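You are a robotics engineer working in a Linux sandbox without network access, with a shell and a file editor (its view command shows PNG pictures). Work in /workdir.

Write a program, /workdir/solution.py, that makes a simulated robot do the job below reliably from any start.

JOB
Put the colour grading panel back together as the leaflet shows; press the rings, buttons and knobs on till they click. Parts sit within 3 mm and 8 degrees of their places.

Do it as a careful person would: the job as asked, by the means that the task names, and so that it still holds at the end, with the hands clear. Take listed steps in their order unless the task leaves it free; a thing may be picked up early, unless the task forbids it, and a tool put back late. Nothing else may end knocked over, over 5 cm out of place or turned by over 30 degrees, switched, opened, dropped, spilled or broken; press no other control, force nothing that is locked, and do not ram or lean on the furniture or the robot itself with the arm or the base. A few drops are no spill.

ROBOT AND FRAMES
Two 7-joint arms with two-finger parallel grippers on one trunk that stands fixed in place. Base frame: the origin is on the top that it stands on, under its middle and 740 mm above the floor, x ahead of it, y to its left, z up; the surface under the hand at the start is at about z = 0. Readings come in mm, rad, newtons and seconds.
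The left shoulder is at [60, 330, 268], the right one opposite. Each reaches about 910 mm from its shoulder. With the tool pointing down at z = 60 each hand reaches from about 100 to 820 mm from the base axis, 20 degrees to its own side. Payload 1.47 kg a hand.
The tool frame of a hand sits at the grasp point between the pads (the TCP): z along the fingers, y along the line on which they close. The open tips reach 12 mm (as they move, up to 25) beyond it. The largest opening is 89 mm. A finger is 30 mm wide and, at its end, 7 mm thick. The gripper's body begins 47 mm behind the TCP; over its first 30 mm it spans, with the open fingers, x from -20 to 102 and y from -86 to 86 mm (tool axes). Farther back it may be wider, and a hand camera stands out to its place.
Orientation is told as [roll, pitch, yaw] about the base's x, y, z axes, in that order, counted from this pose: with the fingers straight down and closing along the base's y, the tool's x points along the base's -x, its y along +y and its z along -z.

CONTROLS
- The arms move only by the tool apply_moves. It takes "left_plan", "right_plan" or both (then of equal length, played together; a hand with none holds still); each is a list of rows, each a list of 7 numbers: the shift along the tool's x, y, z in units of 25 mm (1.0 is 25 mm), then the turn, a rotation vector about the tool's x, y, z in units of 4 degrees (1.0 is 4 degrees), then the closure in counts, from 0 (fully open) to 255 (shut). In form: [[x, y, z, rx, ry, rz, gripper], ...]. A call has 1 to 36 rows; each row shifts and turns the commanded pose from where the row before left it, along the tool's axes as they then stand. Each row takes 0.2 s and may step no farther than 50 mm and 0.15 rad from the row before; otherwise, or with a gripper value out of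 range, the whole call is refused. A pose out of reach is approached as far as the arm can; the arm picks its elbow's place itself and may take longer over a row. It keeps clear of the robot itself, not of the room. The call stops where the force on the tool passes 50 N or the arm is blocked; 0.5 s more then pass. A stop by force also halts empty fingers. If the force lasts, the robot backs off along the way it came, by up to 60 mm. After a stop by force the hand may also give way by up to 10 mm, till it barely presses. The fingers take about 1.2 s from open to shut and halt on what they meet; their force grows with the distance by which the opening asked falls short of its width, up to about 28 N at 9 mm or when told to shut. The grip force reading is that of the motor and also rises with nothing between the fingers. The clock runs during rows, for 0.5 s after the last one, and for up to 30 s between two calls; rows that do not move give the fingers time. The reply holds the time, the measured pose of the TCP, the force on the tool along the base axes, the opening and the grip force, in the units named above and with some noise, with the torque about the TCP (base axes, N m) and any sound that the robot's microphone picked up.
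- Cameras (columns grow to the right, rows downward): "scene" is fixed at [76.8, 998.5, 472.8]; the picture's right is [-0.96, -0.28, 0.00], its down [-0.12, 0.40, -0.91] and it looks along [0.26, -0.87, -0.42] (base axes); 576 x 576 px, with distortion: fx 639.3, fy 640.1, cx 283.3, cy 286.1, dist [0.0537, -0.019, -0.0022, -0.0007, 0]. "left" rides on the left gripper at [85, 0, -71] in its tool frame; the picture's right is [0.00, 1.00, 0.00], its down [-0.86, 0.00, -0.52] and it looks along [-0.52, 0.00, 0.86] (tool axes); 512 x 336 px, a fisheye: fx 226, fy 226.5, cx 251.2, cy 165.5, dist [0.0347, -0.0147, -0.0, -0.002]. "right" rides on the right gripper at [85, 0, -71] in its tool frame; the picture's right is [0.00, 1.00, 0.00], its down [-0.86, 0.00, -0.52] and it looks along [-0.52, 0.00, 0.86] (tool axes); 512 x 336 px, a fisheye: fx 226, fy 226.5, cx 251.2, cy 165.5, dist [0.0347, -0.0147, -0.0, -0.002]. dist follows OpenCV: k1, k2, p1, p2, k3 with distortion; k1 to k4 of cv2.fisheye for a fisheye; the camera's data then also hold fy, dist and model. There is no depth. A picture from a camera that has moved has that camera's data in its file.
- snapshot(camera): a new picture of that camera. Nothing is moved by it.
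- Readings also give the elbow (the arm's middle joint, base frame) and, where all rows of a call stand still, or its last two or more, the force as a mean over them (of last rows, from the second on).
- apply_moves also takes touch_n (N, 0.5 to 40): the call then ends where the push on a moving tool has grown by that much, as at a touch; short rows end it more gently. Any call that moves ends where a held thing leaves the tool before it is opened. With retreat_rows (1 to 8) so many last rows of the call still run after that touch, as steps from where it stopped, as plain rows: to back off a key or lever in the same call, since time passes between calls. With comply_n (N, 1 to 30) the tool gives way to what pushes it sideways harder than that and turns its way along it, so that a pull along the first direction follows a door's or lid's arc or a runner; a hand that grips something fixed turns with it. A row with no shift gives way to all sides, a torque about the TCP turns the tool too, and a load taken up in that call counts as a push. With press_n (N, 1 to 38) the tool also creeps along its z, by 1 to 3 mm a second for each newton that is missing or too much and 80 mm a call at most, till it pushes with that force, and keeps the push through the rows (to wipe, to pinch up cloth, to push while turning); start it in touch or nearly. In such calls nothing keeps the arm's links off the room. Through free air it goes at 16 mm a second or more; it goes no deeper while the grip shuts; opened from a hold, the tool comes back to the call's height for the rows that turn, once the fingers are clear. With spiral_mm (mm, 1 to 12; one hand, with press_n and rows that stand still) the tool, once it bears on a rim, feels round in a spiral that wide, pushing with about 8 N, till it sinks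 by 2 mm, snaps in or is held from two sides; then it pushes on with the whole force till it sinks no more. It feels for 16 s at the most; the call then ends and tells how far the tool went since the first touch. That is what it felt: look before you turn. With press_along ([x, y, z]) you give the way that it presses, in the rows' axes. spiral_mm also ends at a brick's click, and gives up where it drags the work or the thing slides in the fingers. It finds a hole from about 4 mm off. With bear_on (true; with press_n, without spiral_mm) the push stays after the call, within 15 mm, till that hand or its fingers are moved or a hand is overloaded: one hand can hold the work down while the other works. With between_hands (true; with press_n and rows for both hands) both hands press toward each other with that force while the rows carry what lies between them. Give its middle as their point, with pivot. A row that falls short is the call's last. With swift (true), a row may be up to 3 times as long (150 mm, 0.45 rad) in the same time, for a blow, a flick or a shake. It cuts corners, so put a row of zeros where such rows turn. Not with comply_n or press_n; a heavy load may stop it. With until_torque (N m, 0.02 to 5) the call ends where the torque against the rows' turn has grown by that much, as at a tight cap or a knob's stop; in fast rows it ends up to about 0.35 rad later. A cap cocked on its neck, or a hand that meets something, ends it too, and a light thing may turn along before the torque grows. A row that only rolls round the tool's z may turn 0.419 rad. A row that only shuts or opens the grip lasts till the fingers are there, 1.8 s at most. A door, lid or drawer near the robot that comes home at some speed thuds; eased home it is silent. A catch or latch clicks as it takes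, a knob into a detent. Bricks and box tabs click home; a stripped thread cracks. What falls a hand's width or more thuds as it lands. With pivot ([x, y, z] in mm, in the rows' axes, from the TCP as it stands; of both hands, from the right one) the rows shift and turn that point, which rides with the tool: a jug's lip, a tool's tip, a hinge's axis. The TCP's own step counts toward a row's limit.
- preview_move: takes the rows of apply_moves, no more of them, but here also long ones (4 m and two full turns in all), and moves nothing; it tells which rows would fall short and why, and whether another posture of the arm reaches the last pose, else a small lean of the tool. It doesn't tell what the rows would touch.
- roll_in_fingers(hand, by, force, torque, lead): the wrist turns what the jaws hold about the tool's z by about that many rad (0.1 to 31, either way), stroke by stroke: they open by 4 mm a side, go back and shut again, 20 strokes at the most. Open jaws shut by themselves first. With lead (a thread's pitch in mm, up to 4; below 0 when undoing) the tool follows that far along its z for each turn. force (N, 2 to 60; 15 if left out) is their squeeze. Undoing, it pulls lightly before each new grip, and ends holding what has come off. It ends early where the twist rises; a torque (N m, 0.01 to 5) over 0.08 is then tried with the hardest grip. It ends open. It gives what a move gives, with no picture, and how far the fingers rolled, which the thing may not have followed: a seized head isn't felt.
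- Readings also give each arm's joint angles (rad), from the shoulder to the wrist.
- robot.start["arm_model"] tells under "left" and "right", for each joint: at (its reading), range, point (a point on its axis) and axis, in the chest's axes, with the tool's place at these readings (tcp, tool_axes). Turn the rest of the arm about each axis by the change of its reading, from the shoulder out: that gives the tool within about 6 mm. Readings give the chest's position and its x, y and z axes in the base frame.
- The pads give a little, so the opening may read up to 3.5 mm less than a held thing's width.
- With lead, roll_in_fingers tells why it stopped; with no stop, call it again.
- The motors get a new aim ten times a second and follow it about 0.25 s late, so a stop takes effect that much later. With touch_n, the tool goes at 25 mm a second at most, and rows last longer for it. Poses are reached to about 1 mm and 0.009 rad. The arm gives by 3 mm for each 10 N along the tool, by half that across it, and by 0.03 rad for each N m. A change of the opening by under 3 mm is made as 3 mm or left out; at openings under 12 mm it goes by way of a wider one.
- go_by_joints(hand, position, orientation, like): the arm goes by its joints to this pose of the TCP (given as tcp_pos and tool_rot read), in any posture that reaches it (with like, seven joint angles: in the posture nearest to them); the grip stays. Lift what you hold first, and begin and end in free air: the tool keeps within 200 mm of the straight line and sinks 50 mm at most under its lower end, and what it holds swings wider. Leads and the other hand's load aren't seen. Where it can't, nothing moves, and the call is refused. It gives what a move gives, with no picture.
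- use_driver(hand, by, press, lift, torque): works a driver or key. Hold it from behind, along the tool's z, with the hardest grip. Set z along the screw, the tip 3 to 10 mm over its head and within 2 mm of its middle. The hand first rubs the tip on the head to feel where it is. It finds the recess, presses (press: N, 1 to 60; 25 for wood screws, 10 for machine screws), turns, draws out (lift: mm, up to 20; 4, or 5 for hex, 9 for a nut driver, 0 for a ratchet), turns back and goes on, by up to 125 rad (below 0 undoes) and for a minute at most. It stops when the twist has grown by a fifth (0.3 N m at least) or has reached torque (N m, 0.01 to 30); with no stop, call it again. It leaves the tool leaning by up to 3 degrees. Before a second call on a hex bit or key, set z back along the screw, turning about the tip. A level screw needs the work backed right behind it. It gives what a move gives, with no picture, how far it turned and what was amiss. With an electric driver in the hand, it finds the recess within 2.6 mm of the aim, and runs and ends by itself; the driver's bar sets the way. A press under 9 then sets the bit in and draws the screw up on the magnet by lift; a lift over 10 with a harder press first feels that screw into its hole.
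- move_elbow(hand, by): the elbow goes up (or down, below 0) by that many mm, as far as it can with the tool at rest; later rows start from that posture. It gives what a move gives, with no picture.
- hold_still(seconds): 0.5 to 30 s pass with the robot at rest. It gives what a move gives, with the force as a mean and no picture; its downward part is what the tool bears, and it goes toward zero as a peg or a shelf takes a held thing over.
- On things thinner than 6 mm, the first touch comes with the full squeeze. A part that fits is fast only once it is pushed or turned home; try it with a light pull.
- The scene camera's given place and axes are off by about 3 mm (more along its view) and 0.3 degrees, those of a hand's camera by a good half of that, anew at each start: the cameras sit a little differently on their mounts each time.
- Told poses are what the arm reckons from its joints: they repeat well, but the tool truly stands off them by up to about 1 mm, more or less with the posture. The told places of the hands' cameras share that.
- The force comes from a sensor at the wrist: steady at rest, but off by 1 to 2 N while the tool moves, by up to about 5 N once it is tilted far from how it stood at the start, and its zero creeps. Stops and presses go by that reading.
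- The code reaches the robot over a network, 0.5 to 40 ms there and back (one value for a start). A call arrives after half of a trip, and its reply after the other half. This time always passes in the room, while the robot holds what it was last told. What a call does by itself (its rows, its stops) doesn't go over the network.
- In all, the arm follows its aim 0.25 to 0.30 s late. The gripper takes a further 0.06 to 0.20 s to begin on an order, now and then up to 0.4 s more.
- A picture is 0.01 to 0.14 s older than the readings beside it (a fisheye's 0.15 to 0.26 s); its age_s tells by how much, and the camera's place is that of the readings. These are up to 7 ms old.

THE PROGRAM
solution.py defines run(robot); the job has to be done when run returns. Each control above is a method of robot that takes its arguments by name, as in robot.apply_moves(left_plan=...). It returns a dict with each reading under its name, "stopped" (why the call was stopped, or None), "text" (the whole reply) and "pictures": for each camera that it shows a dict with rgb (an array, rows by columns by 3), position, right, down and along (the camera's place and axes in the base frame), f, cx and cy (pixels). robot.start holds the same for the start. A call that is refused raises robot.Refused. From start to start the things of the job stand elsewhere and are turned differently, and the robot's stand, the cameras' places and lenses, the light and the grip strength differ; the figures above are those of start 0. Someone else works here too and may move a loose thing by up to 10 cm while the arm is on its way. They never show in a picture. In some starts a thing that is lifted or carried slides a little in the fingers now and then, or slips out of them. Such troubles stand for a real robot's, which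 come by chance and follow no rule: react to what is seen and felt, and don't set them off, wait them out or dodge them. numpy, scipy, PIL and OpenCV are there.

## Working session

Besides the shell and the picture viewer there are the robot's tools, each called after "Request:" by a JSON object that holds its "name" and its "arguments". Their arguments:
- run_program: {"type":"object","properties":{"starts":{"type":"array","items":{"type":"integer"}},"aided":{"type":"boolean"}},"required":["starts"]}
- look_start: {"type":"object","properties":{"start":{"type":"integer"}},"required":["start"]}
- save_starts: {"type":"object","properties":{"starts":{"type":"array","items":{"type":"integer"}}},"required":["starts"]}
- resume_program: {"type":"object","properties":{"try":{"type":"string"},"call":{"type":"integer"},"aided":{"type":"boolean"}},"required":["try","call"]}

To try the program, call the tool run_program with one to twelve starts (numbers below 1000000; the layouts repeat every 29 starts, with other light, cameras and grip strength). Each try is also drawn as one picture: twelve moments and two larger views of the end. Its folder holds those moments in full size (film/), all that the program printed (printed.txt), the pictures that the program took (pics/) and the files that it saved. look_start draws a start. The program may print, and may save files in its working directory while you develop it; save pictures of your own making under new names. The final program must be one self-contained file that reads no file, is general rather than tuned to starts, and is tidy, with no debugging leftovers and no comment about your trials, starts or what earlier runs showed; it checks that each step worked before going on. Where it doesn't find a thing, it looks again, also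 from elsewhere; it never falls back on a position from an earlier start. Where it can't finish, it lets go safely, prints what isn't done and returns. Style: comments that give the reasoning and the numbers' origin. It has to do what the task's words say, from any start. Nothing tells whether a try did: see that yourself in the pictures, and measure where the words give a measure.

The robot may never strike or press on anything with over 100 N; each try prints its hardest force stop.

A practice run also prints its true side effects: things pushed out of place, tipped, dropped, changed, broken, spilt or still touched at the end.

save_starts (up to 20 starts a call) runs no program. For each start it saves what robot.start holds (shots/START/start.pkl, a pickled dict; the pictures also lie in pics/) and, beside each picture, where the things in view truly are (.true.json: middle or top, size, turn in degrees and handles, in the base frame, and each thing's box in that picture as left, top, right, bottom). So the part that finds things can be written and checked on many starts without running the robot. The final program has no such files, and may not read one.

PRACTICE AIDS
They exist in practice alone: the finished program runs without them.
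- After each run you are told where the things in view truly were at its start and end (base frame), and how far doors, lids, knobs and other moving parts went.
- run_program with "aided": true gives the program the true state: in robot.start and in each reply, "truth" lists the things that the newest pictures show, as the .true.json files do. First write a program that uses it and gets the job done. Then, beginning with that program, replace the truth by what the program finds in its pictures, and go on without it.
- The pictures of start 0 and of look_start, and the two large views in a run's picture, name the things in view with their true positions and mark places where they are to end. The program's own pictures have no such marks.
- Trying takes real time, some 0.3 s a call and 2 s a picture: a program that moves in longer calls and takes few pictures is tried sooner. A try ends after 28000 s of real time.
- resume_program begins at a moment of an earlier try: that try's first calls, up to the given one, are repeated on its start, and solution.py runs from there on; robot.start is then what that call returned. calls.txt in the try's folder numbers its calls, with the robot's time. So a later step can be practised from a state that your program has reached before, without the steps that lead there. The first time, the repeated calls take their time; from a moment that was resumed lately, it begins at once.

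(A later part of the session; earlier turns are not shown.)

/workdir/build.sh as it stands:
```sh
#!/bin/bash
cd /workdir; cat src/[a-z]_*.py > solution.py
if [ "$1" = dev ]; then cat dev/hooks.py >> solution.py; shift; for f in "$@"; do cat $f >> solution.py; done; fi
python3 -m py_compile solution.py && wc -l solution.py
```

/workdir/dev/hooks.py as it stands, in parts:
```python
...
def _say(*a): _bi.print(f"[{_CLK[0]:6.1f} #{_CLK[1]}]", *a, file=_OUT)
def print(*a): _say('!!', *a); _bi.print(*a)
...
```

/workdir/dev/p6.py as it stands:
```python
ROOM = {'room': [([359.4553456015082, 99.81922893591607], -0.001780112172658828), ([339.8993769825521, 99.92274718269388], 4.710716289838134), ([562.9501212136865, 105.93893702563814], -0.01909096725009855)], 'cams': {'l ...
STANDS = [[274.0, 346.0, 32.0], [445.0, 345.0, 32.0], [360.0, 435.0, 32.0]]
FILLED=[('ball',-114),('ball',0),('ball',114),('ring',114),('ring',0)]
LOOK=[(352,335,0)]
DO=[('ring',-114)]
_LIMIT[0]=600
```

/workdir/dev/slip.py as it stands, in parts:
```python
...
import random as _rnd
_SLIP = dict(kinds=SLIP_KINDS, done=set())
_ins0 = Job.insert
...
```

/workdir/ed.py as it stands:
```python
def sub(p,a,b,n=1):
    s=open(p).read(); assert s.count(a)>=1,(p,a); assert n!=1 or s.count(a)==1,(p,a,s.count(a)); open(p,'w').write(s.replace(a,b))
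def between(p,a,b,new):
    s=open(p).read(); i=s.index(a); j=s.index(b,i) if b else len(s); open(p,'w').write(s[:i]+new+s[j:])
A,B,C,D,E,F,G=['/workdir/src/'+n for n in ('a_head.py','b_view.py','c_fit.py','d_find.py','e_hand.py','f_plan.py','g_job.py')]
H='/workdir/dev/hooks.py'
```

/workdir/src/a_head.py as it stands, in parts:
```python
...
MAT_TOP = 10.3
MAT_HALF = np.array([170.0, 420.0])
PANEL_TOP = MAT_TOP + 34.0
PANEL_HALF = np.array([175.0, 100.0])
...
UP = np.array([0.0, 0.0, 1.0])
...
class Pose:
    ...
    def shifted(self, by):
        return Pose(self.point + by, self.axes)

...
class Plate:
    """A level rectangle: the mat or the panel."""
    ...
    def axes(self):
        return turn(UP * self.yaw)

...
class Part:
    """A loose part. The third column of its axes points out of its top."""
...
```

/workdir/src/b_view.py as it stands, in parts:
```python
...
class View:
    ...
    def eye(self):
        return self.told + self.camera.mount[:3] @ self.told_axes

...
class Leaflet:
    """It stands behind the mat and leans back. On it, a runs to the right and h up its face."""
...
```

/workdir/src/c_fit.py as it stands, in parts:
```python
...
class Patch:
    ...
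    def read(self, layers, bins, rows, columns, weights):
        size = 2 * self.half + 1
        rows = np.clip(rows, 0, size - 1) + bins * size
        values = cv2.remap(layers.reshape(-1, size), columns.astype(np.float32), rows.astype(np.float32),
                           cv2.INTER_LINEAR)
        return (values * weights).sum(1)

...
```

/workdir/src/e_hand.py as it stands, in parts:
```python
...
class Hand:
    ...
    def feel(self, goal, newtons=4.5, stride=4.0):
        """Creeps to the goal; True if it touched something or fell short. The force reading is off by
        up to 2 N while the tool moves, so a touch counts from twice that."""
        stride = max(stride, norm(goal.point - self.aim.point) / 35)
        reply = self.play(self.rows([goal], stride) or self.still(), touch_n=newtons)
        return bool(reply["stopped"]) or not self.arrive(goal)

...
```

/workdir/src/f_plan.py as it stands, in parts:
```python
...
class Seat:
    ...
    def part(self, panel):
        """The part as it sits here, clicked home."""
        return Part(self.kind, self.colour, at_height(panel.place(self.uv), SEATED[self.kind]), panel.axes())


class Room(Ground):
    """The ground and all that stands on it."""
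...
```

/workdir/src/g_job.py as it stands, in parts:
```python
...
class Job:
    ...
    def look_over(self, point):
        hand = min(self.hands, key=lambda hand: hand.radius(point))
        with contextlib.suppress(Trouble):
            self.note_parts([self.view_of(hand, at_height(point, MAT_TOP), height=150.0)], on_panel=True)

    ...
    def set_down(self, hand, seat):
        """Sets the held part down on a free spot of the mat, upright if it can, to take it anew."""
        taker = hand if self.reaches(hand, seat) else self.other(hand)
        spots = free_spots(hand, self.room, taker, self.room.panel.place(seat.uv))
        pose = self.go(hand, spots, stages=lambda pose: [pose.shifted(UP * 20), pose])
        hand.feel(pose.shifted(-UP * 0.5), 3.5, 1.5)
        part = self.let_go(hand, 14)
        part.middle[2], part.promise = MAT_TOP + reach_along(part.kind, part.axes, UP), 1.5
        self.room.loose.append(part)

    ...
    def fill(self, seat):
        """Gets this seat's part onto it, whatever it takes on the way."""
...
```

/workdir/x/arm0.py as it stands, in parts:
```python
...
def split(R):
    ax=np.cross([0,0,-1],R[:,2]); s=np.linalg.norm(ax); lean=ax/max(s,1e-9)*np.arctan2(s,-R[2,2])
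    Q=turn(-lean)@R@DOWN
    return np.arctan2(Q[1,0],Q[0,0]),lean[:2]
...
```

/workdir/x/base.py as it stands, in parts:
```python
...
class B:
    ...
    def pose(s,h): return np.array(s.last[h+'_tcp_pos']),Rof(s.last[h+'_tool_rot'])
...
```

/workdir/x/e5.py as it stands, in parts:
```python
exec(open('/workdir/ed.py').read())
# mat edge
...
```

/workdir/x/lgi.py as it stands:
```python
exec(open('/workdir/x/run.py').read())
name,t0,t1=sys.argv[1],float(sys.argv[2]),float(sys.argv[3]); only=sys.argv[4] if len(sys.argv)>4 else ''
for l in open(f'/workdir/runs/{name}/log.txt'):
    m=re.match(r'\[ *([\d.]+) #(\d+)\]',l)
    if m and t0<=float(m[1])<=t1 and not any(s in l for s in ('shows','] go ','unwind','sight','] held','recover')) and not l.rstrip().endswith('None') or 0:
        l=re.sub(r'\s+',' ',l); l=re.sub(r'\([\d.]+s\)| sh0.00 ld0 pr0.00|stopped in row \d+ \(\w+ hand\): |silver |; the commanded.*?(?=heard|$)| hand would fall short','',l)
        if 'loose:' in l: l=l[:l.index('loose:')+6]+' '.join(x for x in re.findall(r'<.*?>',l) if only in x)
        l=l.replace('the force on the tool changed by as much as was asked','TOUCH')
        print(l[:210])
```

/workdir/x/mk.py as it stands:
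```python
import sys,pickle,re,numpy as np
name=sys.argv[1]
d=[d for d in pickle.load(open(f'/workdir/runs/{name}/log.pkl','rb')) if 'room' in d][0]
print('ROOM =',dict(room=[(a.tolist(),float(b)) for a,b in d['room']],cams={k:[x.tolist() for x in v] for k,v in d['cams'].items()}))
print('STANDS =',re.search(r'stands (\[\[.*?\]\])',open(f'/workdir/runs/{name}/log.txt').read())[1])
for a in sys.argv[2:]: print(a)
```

```bash
cd /workdir && sed -n '/#1[7-9]\]/p;/#2[0-2]\]/p' runs/027_start46/log.txt | cut -c1-200; cat > /tmp/e.py <<'EOF'
exec(open('/workdir/ed.py').read())
sub(G, '''        hand.feel(pose.shifted(-UP * 0.5), 3.5, 1.5)
''', '''        # A ring stays standing on its rim only if it is let go in touch.
        hand.feel(pose.shifted(-UP * (3 if hand.held.kind == "ring" else 0.5)), 3.5, 1.5)
''')
EOF
python3 /tmp/e.py
cat >> x/mk.py <<'EOF'
l=[l for l in open(f'/workdir/runs/{name}/log.txt') if 'loose:' in l][0]
print('LOOSE =',[(k,c,[float(x) for x in m.split()]) for c,k,m in re.findall(r'<(\w+) (\w+) \[(.*?)\]',l) if k in ('button','knob')])
EOF
cat > dev/x6.py <<'EOF'
def experiment(robot):
    job = Job(robot)
    d = ROOM
    m, p, l = d['room']
    job.room = Room(Plate(np.array(m[0]), m[1], MAT_HALF, MAT_TOP), Plate(np.array(p[0]), p[1], PANEL_HALF, PANEL_TOP), Leaflet(np.array(l[0]), l[1]), job.seats)
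    for h in job.hands:
        h.camera.mount[:], h.camera.gains[:] = d['cams'][h.name]
    job.right.parked = True
    job.room.stands = [np.array(s) for s in STANDS]
    job.room.loose = [Part(k, c, np.array(m), np.eye(3), promise=1) for k, c, m in LOOSE]
    for s in job.seats:
        if (s.kind, s.uv[0]) in FILLED: s.filled = s.clicked = True
    for pt in LOOK: job.look_over(np.array(pt, float))
    job.room.stands += EXTRA
    # flip it over and over: every upright ring is taken for an upside-down one
    seat = [s for s in job.seats if (s.kind, s.uv[0]) == ('ring', -114)][0]
    job.reaches = lambda hand, seat: hand is job.left
    ex = job.examine; sign = [1]
    def examine(hand, part):
        r = ex(hand, part)
        if r and sign[0] * r.axes[2, 2] > 0.9: sign[0] *= -1; _say('FLIPPED')
        if r and sign[0] < 0: r.axes = r.axes * [1, -1, -1]
        return r
    job.examine = examine
    global turn_top_out
    def turn_top_out(part):
        if part.views and len(part.views) > 1 and getattr(job, 'inpick', 0) and sign[0] < 0: part.axes = part.axes * [1, -1, -1]
        return True
    pk = job.pick
    def pick(*a):
        job.inpick = 1
        try: return pk(*a)
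        finally: job.inpick = 0
    job.pick = pick
    job.fill(seat)
EOF
python3 x/mk.py 024_start46 "FILLED=[('ball',-114),('ball',0),('ball',114),('ring',114),('ring',0)]" "LOOK=[(352,335,0)]" "EXTRA=[np.array([443., 448 + y, 17]) for y in (-20, 20)]" "_LIMIT[0]=900" > dev/p6.py; ./build.sh dev dev/p6.py dev/x6.py
```

```text
[ 434.4 #17] pick left <silver ring [351.8 334.6  16.8] T180 sh0.36 ld234 pr1.31> <seat silver ring -114> -> <grasp <[351.6 333.9  40.7] y-107 l27> w58.000000000000014 o71.00000000000001 dFalse> (2.8s
[ 442.0 #19] go left -> <[ 327.9 -168.2   38.8] y150 l62> [2.0, 0.9, -0.5, 2.2, 1.0, -0.7, 0.2] (0.1s)
[ 445.6 #20]   call left {'touch_n': 3.5} [329.1, -169.0, 40.1] F [-0.3, 0.1, 0.3] w 58.1 None
[ 447.7 #22] set_down left <seat silver ring -114> -> None (0.2s)
2398 solution.py
```

Request:
{"name": "resume_program", "arguments": {"try": "024_start46", "call": 218, "aided": true}}

```text
start 46: the program ran to its end; ended at 901 s after 362 calls; force stops 0; side effects: gp ring1 is still touched; picture: runs/028_start46/film.png
truly, at the start (base frame, mm): grading panel middle [340.0, 100.0, 33.0], turned -90.0 degrees; teal trackball middle [360.0, 435.0, 33.0], turned -90.0 degrees; white trackball middle [445.0, 345.0, 33.0], turned -90.0 degrees; orange trackball middle [275.0, 345.0, 33.0], turned -90.0 degrees; trackball ring middle [270.0, 435.0, 17.0], turned -90.0 degrees; trackball ring middle [360.0, 345.0, 17.0], turned -90.0 degrees; trackball ring middle [443.0, 448.0, 17.0], turned 29.0 degrees; silver panel knob middle [466.0, -121.0, 19.0], turned 72.0 degrees; silver panel knob middle [337.0, -344.0, 10.0], turned -4.0 degrees; red panel knob middle [387.0, -275.0, 19.0], turned -91.0 degrees; green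 panel knob middle [165.0, -119.0, 10.0], turned 91.0 degrees; blue panel knob middle [499.0, -272.0, 19.0], turned 74.0 degrees; silver panel knob middle [508.0, -171.0, 19.0], turned -47.0 degrees; white panel button middle [242.0, -304.0, 16.0], turned -29.0 degrees; yellow panel button middle [305.0, -206.0, 16.0], turned -94.0 degrees; red panel button middle [265.0, -171.0, 16.0], turned 108.0 degrees
truly, at the end (base frame, mm): grading panel middle [338.0, 100.0, 33.0], turned -90.0 degrees; teal trackball middle [294.0, 215.0, 42.0], turned -141.0 degrees; white trackball middle [293.0, 100.0, 42.0], turned -151.0 degrees; orange trackball middle [292.0, -15.0, 42.0], turned 57.0 degrees; trackball ring middle [291.0, -15.0, 51.0], turned -171.0 degrees; trackball ring middle [265.0, 463.0, 35.0], turned 100.0 degrees; trackball ring middle [443.0, 448.0, 17.0], turned 29.0 degrees; silver panel knob middle [466.0, -121.0, 19.0], turned 72.0 degrees; silver panel knob middle [337.0, -344.0, 10.0], turned -4.0 degrees; red panel knob middle [387.0, -275.0, 19.0], turned -91.0 degrees; green panel knob middle [165.0, -119.0, 10.0], turned 91.0 degrees; blue panel knob middle [499.0, -272.0, 19.0], turned 74.0 degrees; silver panel knob middle [508.0, -171.0, 19.0], turned -47.0 degrees; white panel button middle [242.0, -304.0, 16.0], turned -29.0 degrees; yellow panel button middle [305.0, -206.0, 16.0], turned -94.0 degrees; red panel button middle [265.0, -171.0, 16.0], turned 108.0 degrees
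Traceback (most recent call last):
  File "solution.py", line 2353, in run
    try: (globals().get('experiment') or _run0)(_Robot(robot))
         ~~~~~~~~~~~~~~~~~~~~~~~~~~~~~~~~~~~~~~^^^^^^^^^^^^^^^
  File "solution.py", line 2398, in experiment
    job.fill(seat)
    ~~~~~~~~^^^^^^
  File "solution.py", line 2196, in fill
    self.attempt(seat, self.candidates(seat)[0], failed, shunned)
    ~~~~~~~~~~~~^^^^^^^^^^^^^^^^^^^^^^^^^^^^^^^^^^^^^^^^^^^^^^^^^
  File "solution.py", line 2185, in attempt
    self.set_down(hand, seat)
    ~~~~~~~~~~~~~^^^^^^^^^^^^
  File "solution.py", line 2290, in w
    r = fn(*a, **k)
  File "solution.py", line 2028, in set_down
    pose = self.go(hand, spots, stages=lambda pose: [pose.shifted(UP * 20), pose])
  File "solution.py", line 2290, in w
    r = fn(*a, **k)
  File "solution.py", line 1721, in go
    if route and hand.can_follow(route + later):
                 ~~~~~~~~~~~~~~~^^^^^^^^^^^^^^^
  File "solution.py", line 1296, in can_follow
    reply = self.robot.preview_move(**{self.name + "_plan": self.rows(thinned, None)})
  File "solution.py", line 2341, in w
    if _CLK[0] > _LIMIT[0]: raise RuntimeError('DEV clock limit')
                            ^^^^^^^^^^^^^^^^^^^^^^^^^^^^^^^^^^^^^
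RuntimeError: DEV clock limit

clock 901 calls 363 pics 59 real 965 cpu 53
```

```bash
cd /workdir && python3 x/lgi.py 028_start46 0 1400 ring | grep -v set_down | sed 's/pr[-0-9.]*//g; s/00000000000[0-9]*//g; s/<seat.*> -> <grasp//; s/examine.*-> /ex /; s/ w5[0-9.]* o7.*//' | cut -c1-140 | head -70
```

```text
[ 415.9 #3] loose:<ring [352. 334.8 16.8] T180 sh0.38 ld80 >
[ 423.5 #9] ex <ring [352.5 334.5 16.8] T180 sh0.36 ld258 >  
[ 435.3 #17] pick left <ring [352.5 334.5 16.8] T180 sh0.36 ld258 >  <[352.3 333.8 40.7] y-107 l27>
[ 444.1 #20] call left {'touch_n': 3.5} [277.4, 446.6, 39.4] F [-0.8, 0.4, 1.0] w 58.1 TOUCH
[ 450.8 #28] ex <ring [267. 467.5 39.3] T90 sh0.30 ld94 >  
[ 459.4 #35] pick left <ring [267. 467.5 39.3] T90 sh0.30 ld94 >  <[267. 467.5 55.7] y-60 l0>
[ 466.5 #38] call left {'touch_n': 3.5} [272.8, 453.0, 36.6] F [-0.7, 0.2, -0.1] w 58.1 TOUCH
[ 471.4 #43] ex <ring [267.3 462.3 16.8] T0 sh0.54 ld101 >  
[ 471.4 #43] FLIPPED 
[ 481.9 #50] pick left <ring [267.3 462.3 16.8] T180 sh0.54 ld101 >  <[267.8 461.8 40.7] y-45 l27>
[ 490.0 #53] call left {'touch_n': 3.5} [277.3, 445.7, 39.5] F [-0.4, 0.6, 1.4] w 58.5 TOUCH
[ 496.8 #61] ex <ring [263.2 464. 39.3] T90 sh0.28 ld59 >  
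[ 505.2 #68] pick left <ring [263.2 464. 39.3] T90 sh0.28 ld59 >  <[263.2 464. 55.7] y-61 l0>
[ 512.3 #71] call left {'touch_n': 3.5} [273.0, 453.3, 36.7] F [-0.5, 0.3, 0.2] w 58.1 TOUCH
[ 518.6 #79] ex <ring [267.7 462.1 16.8] T180 sh0.44 ld329 >  
[ 518.6 #79] FLIPPED 
[ 529.3 #86] pick left <ring [267.7 462.1 16.8] T180 sh0.44 ld329 >  <[268.3 461.6 40.7] y-45 l27>
[ 537.2 #89] call left {'touch_n': 3.5} [277.2, 445.1, 39.7] F [-0.8, 0.8, 0.7] w 58.5 TOUCH
[ 543.9 #97] ex <ring [267.6 468.7 39.3] T90 sh0.30 ld88 >  
[ 552.3 #104] pick left <ring [267.6 468.7 39.3] T90 sh0.30 ld88 >  <[267.6 468.7 55.7] y-60 l0>
[ 559.3 #107] call left {'touch_n': 3.5} [272.6, 453.1, 37.3] F [-0.7, 0.7, 0.9] w 58.1 TOUCH
[ 564.1 #112] ex <ring [267.4 461.8 16.8] T0 sh0.53 ld96 >  
[ 564.1 #112] FLIPPED 
[ 574.5 #119] pick left <ring [267.4 461.8 16.8] T180 sh0.53 ld96 >  <[267.9 461.3 40.7] y-45 l27>
[ 582.5 #122] call left {'touch_n': 3.5} [277.5, 446.4, 39.3] F [-0.4, 0.9, 1.1] w 58.5 TOUCH
[ 589.2 #130] ex <ring [260.3 462.9 39.3] T90 sh0.28 ld63 >  
[ 597.4 #137] pick left <ring [260.3 462.9 39.3] T90 sh0.28 ld63 >  <[260.3 462.9 55.7] y-60 l0>
[ 604.3 #140] call left {'touch_n': 3.5} [272.5, 453.1, 37.6] F [-0.8, 0.3, 1.2] w 58.1 TOUCH
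[ 610.6 #148] ex <ring [268.1 460.4 16.8] T180 sh0.44 ld341 >  
[ 610.6 #148] FLIPPED 
[ 621.4 #155] pick left <ring [268.1 460.4 16.8] T180 sh0.44 ld341 >  <[268.7 459.8 40.7] y-45 l27>
[ 629.5 #158] call left {'touch_n': 3.5} [277.5, 446.0, 39.2] F [-0.5, 0.8, 1.3] w 58.5 TOUCH
[ 636.2 #166] ex <ring [262.4 464.8 39.3] T90 sh0.30 ld96 >  
[ 644.8 #173] pick left <ring [262.4 464.8 39.3] T90 sh0.30 ld96 >  <[262.4 464.8 55.7] y-60 l0>
[ 651.8 #176] call left {'touch_n': 3.5} [272.6, 452.8, 38.2] F [-0.6, 0.6, 1.6] w 58.1 TOUCH
[ 656.6 #181] ex <ring [267.9 460.4 16.8] T0 sh0.54 ld96 >  
[ 656.6 #181] FLIPPED 
[ 667.2 #188] pick left <ring [267.9 460.4 16.8] T180 sh0.54 ld96 >  <[268.5 459.9 40.7] y-45 l27>
[ 675.1 #191] call left {'touch_n': 3.5} [278.1, 445.1, 39.9] F [-0.4, 0.2, 1.3] w 58.5 TOUCH
[ 681.9 #199] ex <ring [265.5 465.5 39.3] T90 sh0.27 ld66 >  
[ 690.4 #206] pick left <ring [265.5 465.5 39.3] T90 sh0.27 ld66 >  <[265.5 465.5 55.7] y-60 l0>
[ 697.7 #209] call left {'touch_n': 3.5} [273.5, 451.6, 36.2] F [-0.9, 0.2, 0.6] w 58.5 TOUCH
[ 704.0 #217] ex <ring [267.9 461.6 16.8] T180 sh0.41 ld300 >  
[ 704.0 #217] FLIPPED 
[ 714.9 #224] pick left <ring [267.9 461.6 16.8] T180 sh0.41 ld300 >  <[268.4 461.1 40.7] y-45 l27>
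[ 722.9 #227] call left {'touch_n': 3.5} [276.8, 445.9, 39.7] F [-0.9, 0.3, 2.3] w 58.5 TOUCH
[ 729.7 #235] ex <ring [269.6 469.1 39.3] T90 sh0.32 ld82 >  
[ 738.1 #242] pick left <ring [269.6 469.1 39.3] T90 sh0.32 ld82 >  <[269.6 469.1 55.7] y-60 l0>
[ 745.3 #245] call left {'touch_n': 3.5} [272.1, 453.4, 36.9] F [-0.6, 0.3, 0.6] w 58.5 TOUCH
[ 750.1 #250] ex <ring [266.5 462. 16.8] T0 sh0.53 ld97 >  
[ 750.1 #250] FLIPPED 
[ 760.3 #257] pick left <ring [266.5 462. 16.8] T180 sh0.53 ld97 >  <[267.1 461.5 40.7] y-45 l27>
[ 768.4 #260] call left {'touch_n': 3.5} [276.9, 446.4, 39.2] F [-0.7, 0.2, 0.8] w 58.5 TOUCH
[ 775.1 #268] ex <ring [268. 467.3 39.3] T90 sh0.28 ld62 >  
[ 783.6 #275] pick left <ring [268. 467.3 39.3] T90 sh0.28 ld62 >  <[268. 467.3 55.7] y-60 l0>
[ 790.8 #278] call left {'touch_n': 3.5} [273.1, 454.1, 35.5] F [-0.5, 0.1, 1.2] w 58.1 TOUCH
[ 797.1 #286] ex <ring [267.6 463.2 16.8] T180 sh0.44 ld328 >  
[ 797.1 #286] FLIPPED 
[ 807.7 #293] pick left <ring [267.6 463.2 16.8] T180 sh0.44 ld328 >  <[268.1 462.7 40.7] y-45 l27>
[ 815.6 #296] call left {'touch_n': 3.5} [277.9, 445.9, 39.6] F [-0.6, 0.3, 1.2] w 58.1 TOUCH
[ 822.3 #304] ex <ring [264. 466.3 39.3] T90 sh0.32 ld85 >  
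[ 830.8 #311] pick left <ring [264. 466.3 39.3] T90 sh0.32 ld85 >  <[264. 466.3 55.7] y-60 l0>
[ 837.8 #314] call left {'touch_n': 3.5} [272.3, 453.9, 37.5] F [-0.5, 0.4, 1.6] w 58.1 TOUCH
[ 842.9 #319] ex <ring [267.8 461.4 16.8] T0 sh0.54 ld104 >  
[ 842.9 #319] FLIPPED 
[ 853.4 #326] pick left <ring [267.8 461.4 16.8] T180 sh0.54 ld104 >  <[268.3 460.8 40.7] y-45 l27>
[ 861.4 #329] call left {'touch_n': 3.5} [277.2, 445.8, 38.9] F [-1.0, 0.5, 2.0] w 58.5 TOUCH
[ 868.1 #337] ex <ring [261.5 466.5 39.3] T90 sh0.29 ld62 >  
[ 876.6 #344] pick left <ring [261.5 466.5 39.3] T90 sh0.29 ld62 >  <[261.5 466.5 55.7] y-59 l0>
[ 883.8 #347] call left {'touch_n': 3.5} [272.9, 453.2, 35.9] F [-0.9, 0.3, 1.8] w 58.1 TOUCH
```

```bash
cd /workdir && echo "SLIP_KINDS = DO_KINDS = ('ball',); _LIMIT[0] = 900" > dev/b1.py; sed -i 's/^_SLIP = dict(kinds=SLIP_KINDS, done=set())/_SLIP = dict(kinds=SLIP_KINDS, done=[])/; s/if seat.kind in _SLIP\[.kinds.\] and key not in _SLIP\[.done.\]:/if seat.kind in _SLIP["kinds"] and _SLIP["done"].count(key) < globals().get("TIMES", 1):/; s/_SLIP\[.done.\].add(key)/_SLIP["done"].append(key)/' dev/slip.py; echo "TIMES = 2" >> dev/b1.py; ./build.sh dev dev/b1.py dev/slip.py
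```

```text
2386 solution.py
```

Request:
{"name": "run_program", "arguments": {"starts": [47,49,51,53,68,5,15,3], "aided": true}}

```text
start 47: the program ran to its end; ended at 405 s after 248 calls; force stops 0; side effects: none; picture: runs/029_start47/film.png
truly, at the start (base frame, mm): grading panel middle [340.0, 100.0, 33.0], turned -90.0 degrees; teal trackball middle [360.0, 435.0, 33.0], turned -90.0 degrees; white trackball middle [445.0, 345.0, 33.0], turned -90.0 degrees; orange trackball middle [237.0, 324.0, 32.0], turned -40.0 degrees; trackball ring middle [270.0, 435.0, 17.0], turned -90.0 degrees; trackball ring middle [360.0, 345.0, 17.0], turned -90.0 degrees; trackball ring middle [183.0, 232.0, 15.0], turned -104.0 degrees; silver panel knob middle [480.0, -154.0, 19.0], turned -152.0 degrees; silver panel knob middle [522.0, -223.0, 19.0], turned -57.0 degrees; red panel knob middle [527.0, -139.0, 19.0], turned -133.0 degrees; green panel knob middle [270.0, -351.0, 9.0], turned 60.0 degrees; blue panel knob middle [446.0, -233.0, 19.0], turned 99.0 degrees; silver panel knob middle [368.0, -231.0, 19.0], turned -43.0 degrees; white panel button middle [185.0, -330.0, 10.0], turned 158.0 degrees; yellow panel button middle [219.0, -274.0, 16.0], turned -171.0 degrees; red panel button middle [136.0, -199.0, 6.0], turned -126.0 degrees
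truly, at the end (base frame, mm): grading panel middle [340.0, 100.0, 33.0], turned -90.0 degrees; teal trackball middle [294.0, 215.0, 42.0], turned -87.0 degrees; white trackball middle [294.0, 101.0, 42.0], turned 90.0 degrees; orange trackball middle [294.0, -15.0, 42.0], turned 31.0 degrees; trackball ring middle [270.0, 435.0, 17.0], turned -90.0 degrees; trackball ring middle [360.0, 345.0, 17.0], turned -90.0 degrees; trackball ring middle [174.0, 215.0, 13.0], turned -98.0 degrees; silver panel knob middle [480.0, -154.0, 19.0], turned -152.0 degrees; silver panel knob middle [522.0, -223.0, 19.0], turned -57.0 degrees; red panel knob middle [527.0, -139.0, 19.0], turned -133.0 degrees; green panel knob middle [270.0, -351.0, 9.0], turned 60.0 degrees; blue panel knob middle [446.0, -233.0, 19.0], turned 99.0 degrees; silver panel knob middle [368.0, -231.0, 19.0], turned -43.0 degrees; white panel button middle [185.0, -330.0, 10.0], turned 158.0 degrees; yellow panel button middle [219.0, -274.0, 16.0], turned -171.0 degrees; red panel button middle [136.0, -199.0, 6.0], turned -126.0 degrees
orange ball: the orange ball has slipped out of the fingers
orange ball: the orange ball has slipped out of the fingers
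white ball: the white ball has slipped out of the fingers
white ball: the white ball has slipped out of the fingers
teal ball: the teal ball has slipped out of the fingers
teal ball: the teal ball has slipped out of the fingers
Not done: silver ring, silver ring, silver ring, white button, yellow button, red button, green button, white button, silver knob, silver knob, red knob, green knob, blue knob, silver knob
clock 405 calls 248 pics 57 real 717 cpu 99

start 49: the program ran to its end; ended at 851 s after 368 calls; force stops 0; side effects: gp ball orange on the floor; picture: runs/029_start49/film.png
truly, at the start (base frame, mm): grading panel middle [340.0, -50.0, 33.0], turned -90.0 degrees; teal trackball middle [360.0, 285.0, 33.0], turned -90.0 degrees; white trackball middle [445.0, 195.0, 33.0], turned -90.0 degrees; orange trackball middle [254.0, 171.0, 32.0], turned -167.0 degrees; trackball ring middle [270.0, 285.0, 17.0], turned -90.0 degrees; trackball ring middle [360.0, 195.0, 17.0], turned -90.0 degrees; trackball ring middle [427.0, 305.0, 17.0], turned 85.0 degrees; silver panel knob middle [512.0, -333.0, 19.0], turned -98.0 degrees; silver panel knob middle [496.0, -375.0, 19.0], turned 114.0 degrees; red panel knob middle [381.0, -301.0, 19.0], turned -22.0 degrees; green panel knob middle [229.0, -490.0, 10.0], turned -180.0 degrees; blue panel knob middle [359.0, -451.0, 19.0], turned 101.0 degrees; silver panel knob middle [446.0, -279.0, 19.0], turned -99.0 degrees; white panel button middle [210.0, -340.0, 16.0], turned 146.0 degrees; yellow panel button middle [249.0, -427.0, 16.0], turned -12.0 degrees; red panel button middle [192.0, -459.0, 16.0], turned -40.0 degrees
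truly, at the end (base frame, mm): grading panel middle [340.0, -50.0, 33.0], turned -90.0 degrees; teal trackball middle [294.0, 64.0, 42.0], turned 94.0 degrees; white trackball middle [294.0, -49.0, 42.0], turned -97.0 degrees; trackball ring middle [269.0, 286.0, 17.0], turned -90.0 degrees; trackball ring middle [361.0, 194.0, 17.0], turned -90.0 degrees; trackball ring middle [427.0, 305.0, 17.0], turned 85.0 degrees; silver panel knob middle [512.0, -333.0, 19.0], turned -98.0 degrees; silver panel knob middle [496.0, -375.0, 19.0], turned 114.0 degrees; red panel knob middle [381.0, -301.0, 19.0], turned -22.0 degrees; green panel knob middle [229.0, -490.0, 10.0], turned -180.0 degrees; blue panel knob middle [359.0, -451.0, 19.0], turned 101.0 degrees; silver panel knob middle [446.0, -279.0, 19.0], turned -99.0 degrees; white panel button middle [210.0, -340.0, 16.0], turned 147.0 degrees; yellow panel button middle [249.0, -427.0, 16.0], turned -12.0 degrees; red panel button middle [192.0, -459.0, 16.0], turned -40.0 degrees; green panel button middle [300.0, -354.0, 16.0], turned -140.0 degrees
orange ball: the orange ball has slipped out of the fingers
orange ball: the orange ball has slipped out of the fingers
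white ball: the white ball has slipped out of the fingers
white ball: the white ball has slipped out of the fingers
teal ball: the teal ball has slipped out of the fingers
teal ball: the teal ball has slipped out of the fingers
Not done: orange ball, silver ring, silver ring, silver ring, white button, yellow button, red button, green button, white button, silver knob, silver knob, red knob, green knob, blue knob, silver knob
clock 851 calls 368 pics 98 real 1580 cpu 379

start 51: the program ran to its end; ended at 419 s after 243 calls; force stops 0; side effects: none; picture: runs/029_start51/film.png
truly, at the start (base frame, mm): grading panel middle [340.0, 50.0, 33.0], turned -90.0 degrees; teal trackball middle [194.0, 263.0, 32.0], turned 98.0 degrees; white trackball middle [445.0, 295.0, 33.0], turned -90.0 degrees; orange trackball middle [191.0, 117.0, 32.0], turned 115.0 degrees; trackball ring middle [270.0, 385.0, 17.0], turned -90.0 degrees; trackball ring middle [360.0, 295.0, 17.0], turned -90.0 degrees; trackball ring middle [438.0, 385.0, 17.0], turned 82.0 degrees; silver panel knob middle [340.0, -367.0, 19.0], turned -146.0 degrees; silver panel knob middle [502.0, -194.0, 19.0], turned 21.0 degrees; red panel knob middle [414.0, -204.0, 19.0], turned -33.0 degrees; green panel knob middle [174.0, -288.0, 9.0], turned -60.0 degrees; blue panel knob middle [456.0, -173.0, 19.0], turned 114.0 degrees; silver panel knob middle [405.0, -302.0, 19.0], turned 145.0 degrees; white panel button middle [204.0, -151.0, 16.0], turned -35.0 degrees; yellow panel button middle [286.0, -252.0, 16.0], turned 82.0 degrees; red panel button middle [222.0, -366.0, 16.0], turned -146.0 degrees
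truly, at the end (base frame, mm): grading panel middle [340.0, 50.0, 33.0], turned -90.0 degrees; teal trackball middle [294.0, 166.0, 42.0], turned -130.0 degrees; white trackball middle [294.0, 50.0, 42.0], turned -110.0 degrees; orange trackball middle [294.0, -65.0, 42.0], turned 85.0 degrees; trackball ring middle [270.0, 385.0, 17.0], turned -90.0 degrees; trackball ring middle [360.0, 295.0, 17.0], turned -90.0 degrees; trackball ring middle [438.0, 385.0, 17.0], turned 82.0 degrees; silver panel knob middle [340.0, -367.0, 19.0], turned -146.0 degrees; silver panel knob middle [502.0, -194.0, 19.0], turned 21.0 degrees; red panel knob middle [414.0, -204.0, 19.0], turned -33.0 degrees; green panel knob middle [174.0, -288.0, 9.0], turned -60.0 degrees; blue panel knob middle [456.0, -173.0, 19.0], turned 114.0 degrees; silver panel knob middle [405.0, -302.0, 19.0], turned 145.0 degrees; white panel button middle [204.0, -151.0, 16.0], turned -35.0 degrees; yellow panel button middle [286.0, -252.0, 16.0], turned 82.0 degrees; red panel button middle [222.0, -366.0, 16.0], turned -146.0 degrees
orange ball: the orange ball has slipped out of the fingers
orange ball: the orange ball has slipped out of the fingers
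white ball: the white ball has slipped out of the fingers
white ball: the white ball has slipped out of the fingers
teal ball: the teal ball has slipped out of the fingers
teal ball: the teal ball has slipped out of the fingers
Not done: silver ring, silver ring, silver ring, white button, yellow button, red button, green button, white button, silver knob, silver knob, red knob, green knob, blue knob, silver knob
clock 419 calls 243 pics 57 real 752 cpu 118

start 53: the program ran to its end; ended at 901 s after 337 calls; force stops 0; side effects: none; picture: runs/029_start53/film.png
truly, at the start (base frame, mm): grading panel middle [340.0, 100.0, 33.0], turned -90.0 degrees; teal trackball middle [360.0, 435.0, 33.0], turned -90.0 degrees; white trackball middle [445.0, 345.0, 33.0], turned -90.0 degrees; orange trackball middle [192.0, 264.0, 32.0], turned 160.0 degrees; trackball ring middle [270.0, 435.0, 17.0], turned -90.0 degrees; trackball ring middle [360.0, 345.0, 17.0], turned -90.0 degrees; trackball ring middle [457.0, 454.0, 17.0], turned 21.0 degrees; silver panel knob middle [466.0, -308.0, 19.0], turned 128.0 degrees; silver panel knob middle [496.0, -126.0, 19.0], turned 149.0 degrees; red panel knob middle [383.0, -137.0, 19.0], turned 41.0 degrees; green panel knob middle [297.0, -179.0, 19.0], turned -55.0 degrees; blue panel knob middle [508.0, -172.0, 19.0], turned 140.0 degrees; silver panel knob middle [385.0, -187.0, 19.0], turned 92.0 degrees; white panel button middle [251.0, -291.0, 16.0], turned -127.0 degrees; red panel button middle [309.0, -329.0, 12.0], turned -120.0 degrees; green panel button middle [152.0, -142.0, 6.0], turned 94.0 degrees
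truly, at the end (base frame, mm): grading panel middle [340.0, 100.0, 33.0], turned -90.0 degrees; teal trackball middle [293.0, 215.0, 42.0], turned -154.0 degrees; white trackball middle [294.0, 101.0, 42.0], turned 43.0 degrees; orange trackball middle [83.0, -36.0, 22.0], turned 64.0 degrees; trackball ring middle [270.0, 435.0, 17.0], turned -90.0 degrees; trackball ring middle [354.0, 352.0, 17.0], turned -91.0 degrees; trackball ring middle [457.0, 454.0, 17.0], turned 21.0 degrees; silver panel knob middle [466.0, -308.0, 19.0], turned 128.0 degrees; silver panel knob middle [496.0, -126.0, 19.0], turned 149.0 degrees; red panel knob middle [383.0, -137.0, 19.0], turned 41.0 degrees; green panel knob middle [297.0, -179.0, 19.0], turned -55.0 degrees; blue panel knob middle [508.0, -172.0, 19.0], turned 140.0 degrees; silver panel knob middle [385.0, -187.0, 19.0], turned 92.0 degrees; white panel button middle [251.0, -291.0, 16.0], turned -127.0 degrees; yellow panel button middle [82.0, -146.0, 6.0], turned -150.0 degrees; red panel button middle [303.0, -338.0, 10.0], turned 66.0 degrees
orange ball: the orange ball has slipped out of the fingers
orange ball: the orange ball has slipped out of the fingers
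orange ball: the right hand finds no way there
orange ball: the left hand finds no way there
orange ball: the right hand finds no way there
orange ball: the left hand finds no way there
orange ball: the right hand finds no way there
orange ball: the left hand finds no way there
orange ball: the right hand finds no way there
white ball: the white ball has slipped out of the fingers
white ball: the white ball has slipped out of the fingers
teal ball: the teal ball has slipped out of the fingers
teal ball: the teal ball has slipped out of the fingers
Traceback (most recent call last):
  File "solution.py", line 2353, in run
    try: (globals().get('experiment') or _run0)(_Robot(robot))
         ~~~~~~~~~~~~~~~~~~~~~~~~~~~~~~~~~~~~~~^^^^^^^^^^^^^^^
  File "solution.py", line 2257, in run
    job.assemble()
    ~~~~~~~~~~~~^^
  File "solution.py", line 2239, in assemble
    self.inspect()
    ~~~~~~~~~~~~^^
  File "solution.py", line 2221, in inspect
    views = [view(self.room.panel.place((u, 10))) for u in (-85, 85)]
             ~~~~^^^^^^^^^^^^^^^^^^^^^^^^^^^^^^^^
  File "solution.py", line 2217, in view
    view = self.view_of(hand, point, height=130.0)
  File "solution.py", line 1732, in view_of
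    return hand.look()
           ~~~~~~~~~^^
  File "solution.py", line 2330, in _look
    rep = self.robot.snapshot(camera=self.name); pic = rep["pictures"][self.name]; _TR[0] = rep.get('truth')
  File "solution.py", line 2341, in w
    if _CLK[0] > _LIMIT[0]: raise RuntimeError('DEV clock limit')
                            ^^^^^^^^^^^^^^^^^^^^^^^^^^^^^^^^^^^^^
RuntimeError: DEV clock limit

clock 901 calls 338 pics 77 real 1574 cpu 444

start 68: the program ran to its end; ended at 420 s after 225 calls; force stops 0; side effects: none; picture: runs/029_start68/film.png
truly, at the start (base frame, mm): grading panel middle [411.0, 196.0, 33.0], turned 83.0 degrees; teal trackball middle [360.0, 535.0, 33.0], turned -90.0 degrees; white trackball middle [445.0, 445.0, 33.0], turned -90.0 degrees; orange trackball middle [197.0, 426.0, 32.0], turned -34.0 degrees; trackball ring middle [222.0, 323.0, 17.0], turned -146.0 degrees; trackball ring middle [360.0, 445.0, 17.0], turned -90.0 degrees; trackball ring middle [450.0, 535.0, 17.0], turned -90.0 degrees; silver panel knob middle [442.0, -38.0, 19.0], turned 3.0 degrees; silver panel knob middle [415.0, -81.0, 19.0], turned 163.0 degrees; red panel knob middle [514.0, -48.0, 19.0], turned -152.0 degrees; green panel knob middle [172.0, -140.0, 10.0], turned -89.0 degrees; blue panel knob middle [337.0, -119.0, 19.0], turned 6.0 degrees; silver panel knob middle [509.0, -115.0, 19.0], turned 100.0 degrees; white panel button middle [199.0, -23.0, 16.0], turned 103.0 degrees; yellow panel button middle [183.0, -73.0, 12.0], turned -151.0 degrees; red panel button middle [303.0, -206.0, 16.0], turned -138.0 degrees
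truly, at the end (base frame, mm): grading panel middle [411.0, 196.0, 33.0], turned 83.0 degrees; teal trackball middle [443.0, 76.0, 42.0], turned -17.0 degrees; white trackball middle [457.0, 191.0, 42.0], turned -42.0 degrees; orange trackball middle [470.0, 305.0, 42.0], turned 104.0 degrees; trackball ring middle [222.0, 323.0, 17.0], turned -146.0 degrees; trackball ring middle [359.0, 446.0, 17.0], turned -90.0 degrees; trackball ring middle [453.0, 540.0, 17.0], turned -92.0 degrees; silver panel knob middle [442.0, -38.0, 19.0], turned 3.0 degrees; silver panel knob middle [415.0, -81.0, 19.0], turned 163.0 degrees; red panel knob middle [514.0, -48.0, 19.0], turned -152.0 degrees; blue panel knob middle [337.0, -119.0, 19.0], turned 6.0 degrees; silver panel knob middle [509.0, -115.0, 19.0], turned 100.0 degrees; white panel button middle [199.0, -23.0, 16.0], turned 103.0 degrees; yellow panel button middle [183.0, -73.0, 12.0], turned -152.0 degrees; red panel button middle [303.0, -206.0, 16.0], turned -138.0 degrees; green panel button middle [129.0, -243.0, 6.0], turned 176.0 degrees
teal ball: the teal ball has slipped out of the fingers
teal ball: the teal ball has slipped out of the fingers
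white ball: the white ball has slipped out of the fingers
white ball: the white ball has slipped out of the fingers
orange ball: the orange ball has slipped out of the fingers
Not done: silver ring, silver ring, silver ring, white button, yellow button, red button, green button, white button, silver knob, silver knob, red knob, green knob, blue knob, silver knob
clock 420 calls 225 pics 59 real 759 cpu 139

start 5: the program ran to its end; ended at 407 s after 262 calls; force stops 0; side effects: none; picture: runs/029_start5/film.png
truly, at the start (base frame, mm): grading panel middle [339.0, 40.0, 33.0], turned -15.0 degrees; teal trackball middle [360.0, 335.0, 33.0], turned -90.0 degrees; white trackball middle [445.0, 245.0, 33.0], turned -90.0 degrees; orange trackball middle [275.0, 245.0, 33.0], turned -90.0 degrees; trackball ring middle [270.0, 335.0, 17.0], turned -90.0 degrees; trackball ring middle [360.0, 245.0, 17.0], turned -90.0 degrees; trackball ring middle [450.0, 335.0, 17.0], turned -90.0 degrees; silver panel knob middle [473.0, -324.0, 19.0], turned -20.0 degrees; silver panel knob middle [341.0, -336.0, 19.0], turned 117.0 degrees; red panel knob middle [348.0, -294.0, 19.0], turned -140.0 degrees; green panel knob middle [276.0, -349.0, 19.0], turned -168.0 degrees; blue panel knob middle [501.0, -248.0, 19.0], turned 146.0 degrees; silver panel knob middle [437.0, -387.0, 19.0], turned 11.0 degrees; white panel button middle [223.0, -330.0, 16.0], turned 175.0 degrees; yellow panel button middle [116.0, -451.0, 6.0], turned -83.0 degrees; red panel button middle [237.0, -258.0, 16.0], turned 15.0 degrees
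truly, at the end (base frame, mm): grading panel middle [339.0, 40.0, 33.0], turned -15.0 degrees; teal trackball middle [217.0, 25.0, 42.0], turned 174.0 degrees; white trackball middle [327.0, -5.0, 42.0], turned -40.0 degrees; orange trackball middle [439.0, -34.0, 42.0], turned -107.0 degrees; trackball ring middle [268.0, 336.0, 17.0], turned -90.0 degrees; trackball ring middle [361.0, 244.0, 17.0], turned -90.0 degrees; trackball ring middle [450.0, 335.0, 17.0], turned -90.0 degrees; silver panel knob middle [473.0, -324.0, 19.0], turned -20.0 degrees; silver panel knob middle [341.0, -336.0, 19.0], turned 117.0 degrees; red panel knob middle [348.0, -294.0, 19.0], turned -140.0 degrees; green panel knob middle [276.0, -349.0, 19.0], turned -168.0 degrees; blue panel knob middle [501.0, -248.0, 19.0], turned 146.0 degrees; silver panel knob middle [437.0, -387.0, 19.0], turned 11.0 degrees; white panel button middle [223.0, -330.0, 16.0], turned 175.0 degrees; yellow panel button middle [116.0, -451.0, 6.0], turned -83.0 degrees; red panel button middle [237.0, -258.0, 16.0], turned 15.0 degrees
orange ball: the orange ball has slipped out of the fingers
orange ball: the orange ball has slipped out of the fingers
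teal ball: the teal ball has slipped out of the fingers
teal ball: the teal ball has slipped out of the fingers
white ball: the white ball has slipped out of the fingers
white ball: the white ball has slipped out of the fingers
Not done: silver ring, silver ring, silver ring, white button, yellow button, red button, green button, white button, silver knob, silver knob, red knob, green knob, blue knob, silver knob
clock 407 calls 262 pics 60 real 699 cpu 71

start 15: the program ran to its end; ended at 847 s after 352 calls; force stops 0; side effects: gp ball orange on the floor; picture: runs/029_start15/film.png
truly, at the start (base frame, mm): grading panel middle [340.0, 200.0, 33.0], turned -90.0 degrees; teal trackball middle [360.0, 535.0, 33.0], turned -90.0 degrees; white trackball middle [445.0, 445.0, 33.0], turned -90.0 degrees; orange trackball middle [275.0, 445.0, 33.0], turned -90.0 degrees; trackball ring middle [270.0, 535.0, 17.0], turned -90.0 degrees; trackball ring middle [360.0, 445.0, 17.0], turned -90.0 degrees; trackball ring middle [459.0, 549.0, 17.0], turned -42.0 degrees; silver panel knob middle [517.0, -120.0, 19.0], turned 16.0 degrees; silver panel knob middle [474.0, -176.0, 19.0], turned 174.0 degrees; red panel knob middle [505.0, -70.0, 19.0], turned -100.0 degrees; green panel knob middle [252.0, -83.0, 19.0], turned 117.0 degrees; blue panel knob middle [373.0, -178.0, 19.0], turned -102.0 degrees; silver panel knob middle [444.0, -129.0, 19.0], turned 49.0 degrees; white panel button middle [316.0, -239.0, 10.0], turned -154.0 degrees; yellow panel button middle [66.0, -149.0, 6.0], turned -89.0 degrees; red panel button middle [239.0, -121.0, 16.0], turned -86.0 degrees
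truly, at the end (base frame, mm): grading panel middle [340.0, 200.0, 33.0], turned -90.0 degrees; teal trackball middle [294.0, 314.0, 42.0], turned 164.0 degrees; white trackball middle [295.0, 200.0, 42.0], turned -126.0 degrees; trackball ring middle [270.0, 535.0, 17.0], turned -90.0 degrees; trackball ring middle [371.0, 460.0, 17.0], turned -89.0 degrees; trackball ring middle [459.0, 549.0, 17.0], turned -42.0 degrees; silver panel knob middle [517.0, -120.0, 19.0], turned 16.0 degrees; silver panel knob middle [474.0, -176.0, 19.0], turned 174.0 degrees; red panel knob middle [505.0, -70.0, 19.0], turned -100.0 degrees; green panel knob middle [252.0, -83.0, 19.0], turned 117.0 degrees; blue panel knob middle [373.0, -178.0, 19.0], turned -102.0 degrees; silver panel knob middle [444.0, -129.0, 19.0], turned 49.0 degrees; white panel button middle [316.0, -239.0, 10.0], turned -154.0 degrees; yellow panel button middle [66.0, -149.0, 6.0], turned -89.0 degrees; red panel button middle [239.0, -121.0, 16.0], turned -86.0 degrees; green panel button middle [217.0, -25.0, 16.0], turned -152.0 degrees
orange ball: the orange ball has slipped out of the fingers
white ball: the white ball wasn't between the fingers
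white ball: the white ball has slipped out of the fingers
white ball: the white ball has slipped out of the fingers
teal ball: the teal ball has slipped out of the fingers
teal ball: the teal ball has slipped out of the fingers
Not done: orange ball, silver ring, silver ring, silver ring, white button, yellow button, red button, green button, white button, silver knob, silver knob, red knob, green knob, blue knob, silver knob
clock 847 calls 352 pics 97 real 1542 cpu 440

start 3: the program ran to its end; ended at 902 s after 367 calls; force stops 0; side effects: none; picture: runs/029_start3/film.png
truly, at the start (base frame, mm): grading panel middle [403.0, 89.0, 33.0], turned 101.0 degrees; teal trackball middle [360.0, 435.0, 33.0], turned -90.0 degrees; white trackball middle [445.0, 345.0, 33.0], turned -90.0 degrees; orange trackball middle [63.0, 234.0, 22.0], turned 178.0 degrees; trackball ring middle [284.0, 428.0, 17.0], turned -49.0 degrees; trackball ring middle [360.0, 345.0, 17.0], turned -90.0 degrees; trackball ring middle [435.0, 445.0, 17.0], turned 102.0 degrees; silver panel knob middle [435.0, -187.0, 19.0], turned 167.0 degrees; silver panel knob middle [492.0, -311.0, 19.0], turned -38.0 degrees; red panel knob middle [416.0, -291.0, 19.0], turned 35.0 degrees; green panel knob middle [248.0, -287.0, 19.0], turned -14.0 degrees; blue panel knob middle [410.0, -135.0, 19.0], turned 150.0 degrees; silver panel knob middle [473.0, -247.0, 19.0], turned 2.0 degrees; white panel button middle [218.0, -209.0, 16.0], turned 138.0 degrees; yellow panel button middle [193.0, -268.0, 16.0], turned 8.0 degrees; red panel button middle [308.0, -309.0, 16.0], turned -29.0 degrees
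truly, at the end (base frame, mm): grading panel middle [403.0, 89.0, 33.0], turned 101.0 degrees; teal trackball middle [290.0, 161.0, 66.0], turned 175.0 degrees; white trackball middle [449.0, 97.0, 42.0], turned 12.0 degrees; orange trackball middle [426.0, 211.0, 42.0], turned 65.0 degrees; trackball ring middle [284.0, 428.0, 17.0], turned -49.0 degrees; trackball ring middle [360.0, 345.0, 17.0], turned -90.0 degrees; trackball ring middle [435.0, 445.0, 17.0], turned 102.0 degrees; silver panel knob middle [435.0, -187.0, 19.0], turned 167.0 degrees; silver panel knob middle [492.0, -311.0, 19.0], turned -38.0 degrees; red panel knob middle [416.0, -291.0, 19.0], turned 35.0 degrees; green panel knob middle [248.0, -287.0, 19.0], turned -13.0 degrees; blue panel knob middle [410.0, -135.0, 19.0], turned 150.0 degrees; silver panel knob middle [473.0, -247.0, 19.0], turned 2.0 degrees; white panel button middle [218.0, -209.0, 16.0], turned 138.0 degrees; yellow panel button middle [193.0, -268.0, 16.0], turned 8.0 degrees; red panel button middle [308.0, -309.0, 16.0], turned -29.0 degrees
 the measured one
orange ball: the orange ball is no longer where it was
teal ball: the left hand finds no way there
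teal ball: the teal ball is no longer where it was
teal ball: the teal ball is no longer where it was
teal ball: the right hand finds no way there
teal ball: the left hand finds no way there
teal ball: the teal ball is no longer where it was
teal ball: the right hand finds no way there
teal ball: the teal ball is no longer where it was
Traceback (most recent call last):
  File "solution.py", line 2196, in fill
    self.attempt(seat, self.candidates(seat)[0], failed, shunned)
    ~~~~~~~~~~~~^^^^^^^^^^^^^^^^^^^^^^^^^^^^^^^^^^^^^^^^^^^^^^^^^
  File "solution.py", line 2173, in attempt
    part = self.examine(hand, part)
  File "solution.py", line 2308, in _ex
    r = _ex0(self, hand, part); t = _true((r or part).middle)
  File "solution.py", line 2290, in w
    r = fn(*a, **k)
  File "solution.py", line 1909, in examine
    raise Missing(part, part.middle, "is no longer where it was")
<run_path>.Missing: the teal ball is no longer where it was

During handling of the above exception, another exception occurred:

Traceback (most recent call last):
  File "solution.py", line 2353, in run
    try: (globals().get('experiment') or _run0)(_Robot(robot))
         ~~~~~~~~~~~~~~~~~~~~~~~~~~~~~~~~~~~~~~^^^^^^^^^^^^^^^
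  File "solution.py", line 2257, in run
    job.assemble()
    ~~~~~~~~~~~~^^
  File "solution.py", line 2237, in assemble
    self.fill(seat)
    ~~~~~~~~~^^^^^^
  File "solution.py", line 2209, in fill
    self.hunt(seat, trouble.place)
    ~~~~~~~~~^^^^^^^^^^^^^^^^^^^^^
  File "solution.py", line 2290, in w
    r = fn(*a, **k)
  File "solution.py", line 1836, in hunt
    self.look_over(place + offset)
    ~~~~~~~~~~~~~~^^^^^^^^^^^^^^^^
  File "solution.py", line 1826, in look_over
    self.note_parts([self.view_of(hand, at_height(point, MAT_TOP), height=150.0)], on_panel=True)
                     ~~~~~~~~~~~~^^^^^^^^^^^^^^^^^^^^^^^^^^^^^^^^^^^^^^^^^^^^^^^
  File "solution.py", line 1732, in view_of
    return hand.look()
           ~~~~~~~~~^^
  File "solution.py", line 2330, in _look
    rep = self.robot.snapshot(camera=self.name); pic = rep["pictures"][self.name]; _TR[0] = rep.get('truth')
  File "solution.py", line 2341, in w
    if _CLK[0] > _LIMIT[0]: raise RuntimeError('DEV clock limit')
                            ^^^^^^^^^^^^^^^^^^^^^^^^^^^^^^^^^^^^^
RuntimeError: DEV clock limit

clock 902 calls 368 pics 79 real 1490 cpu 384
```

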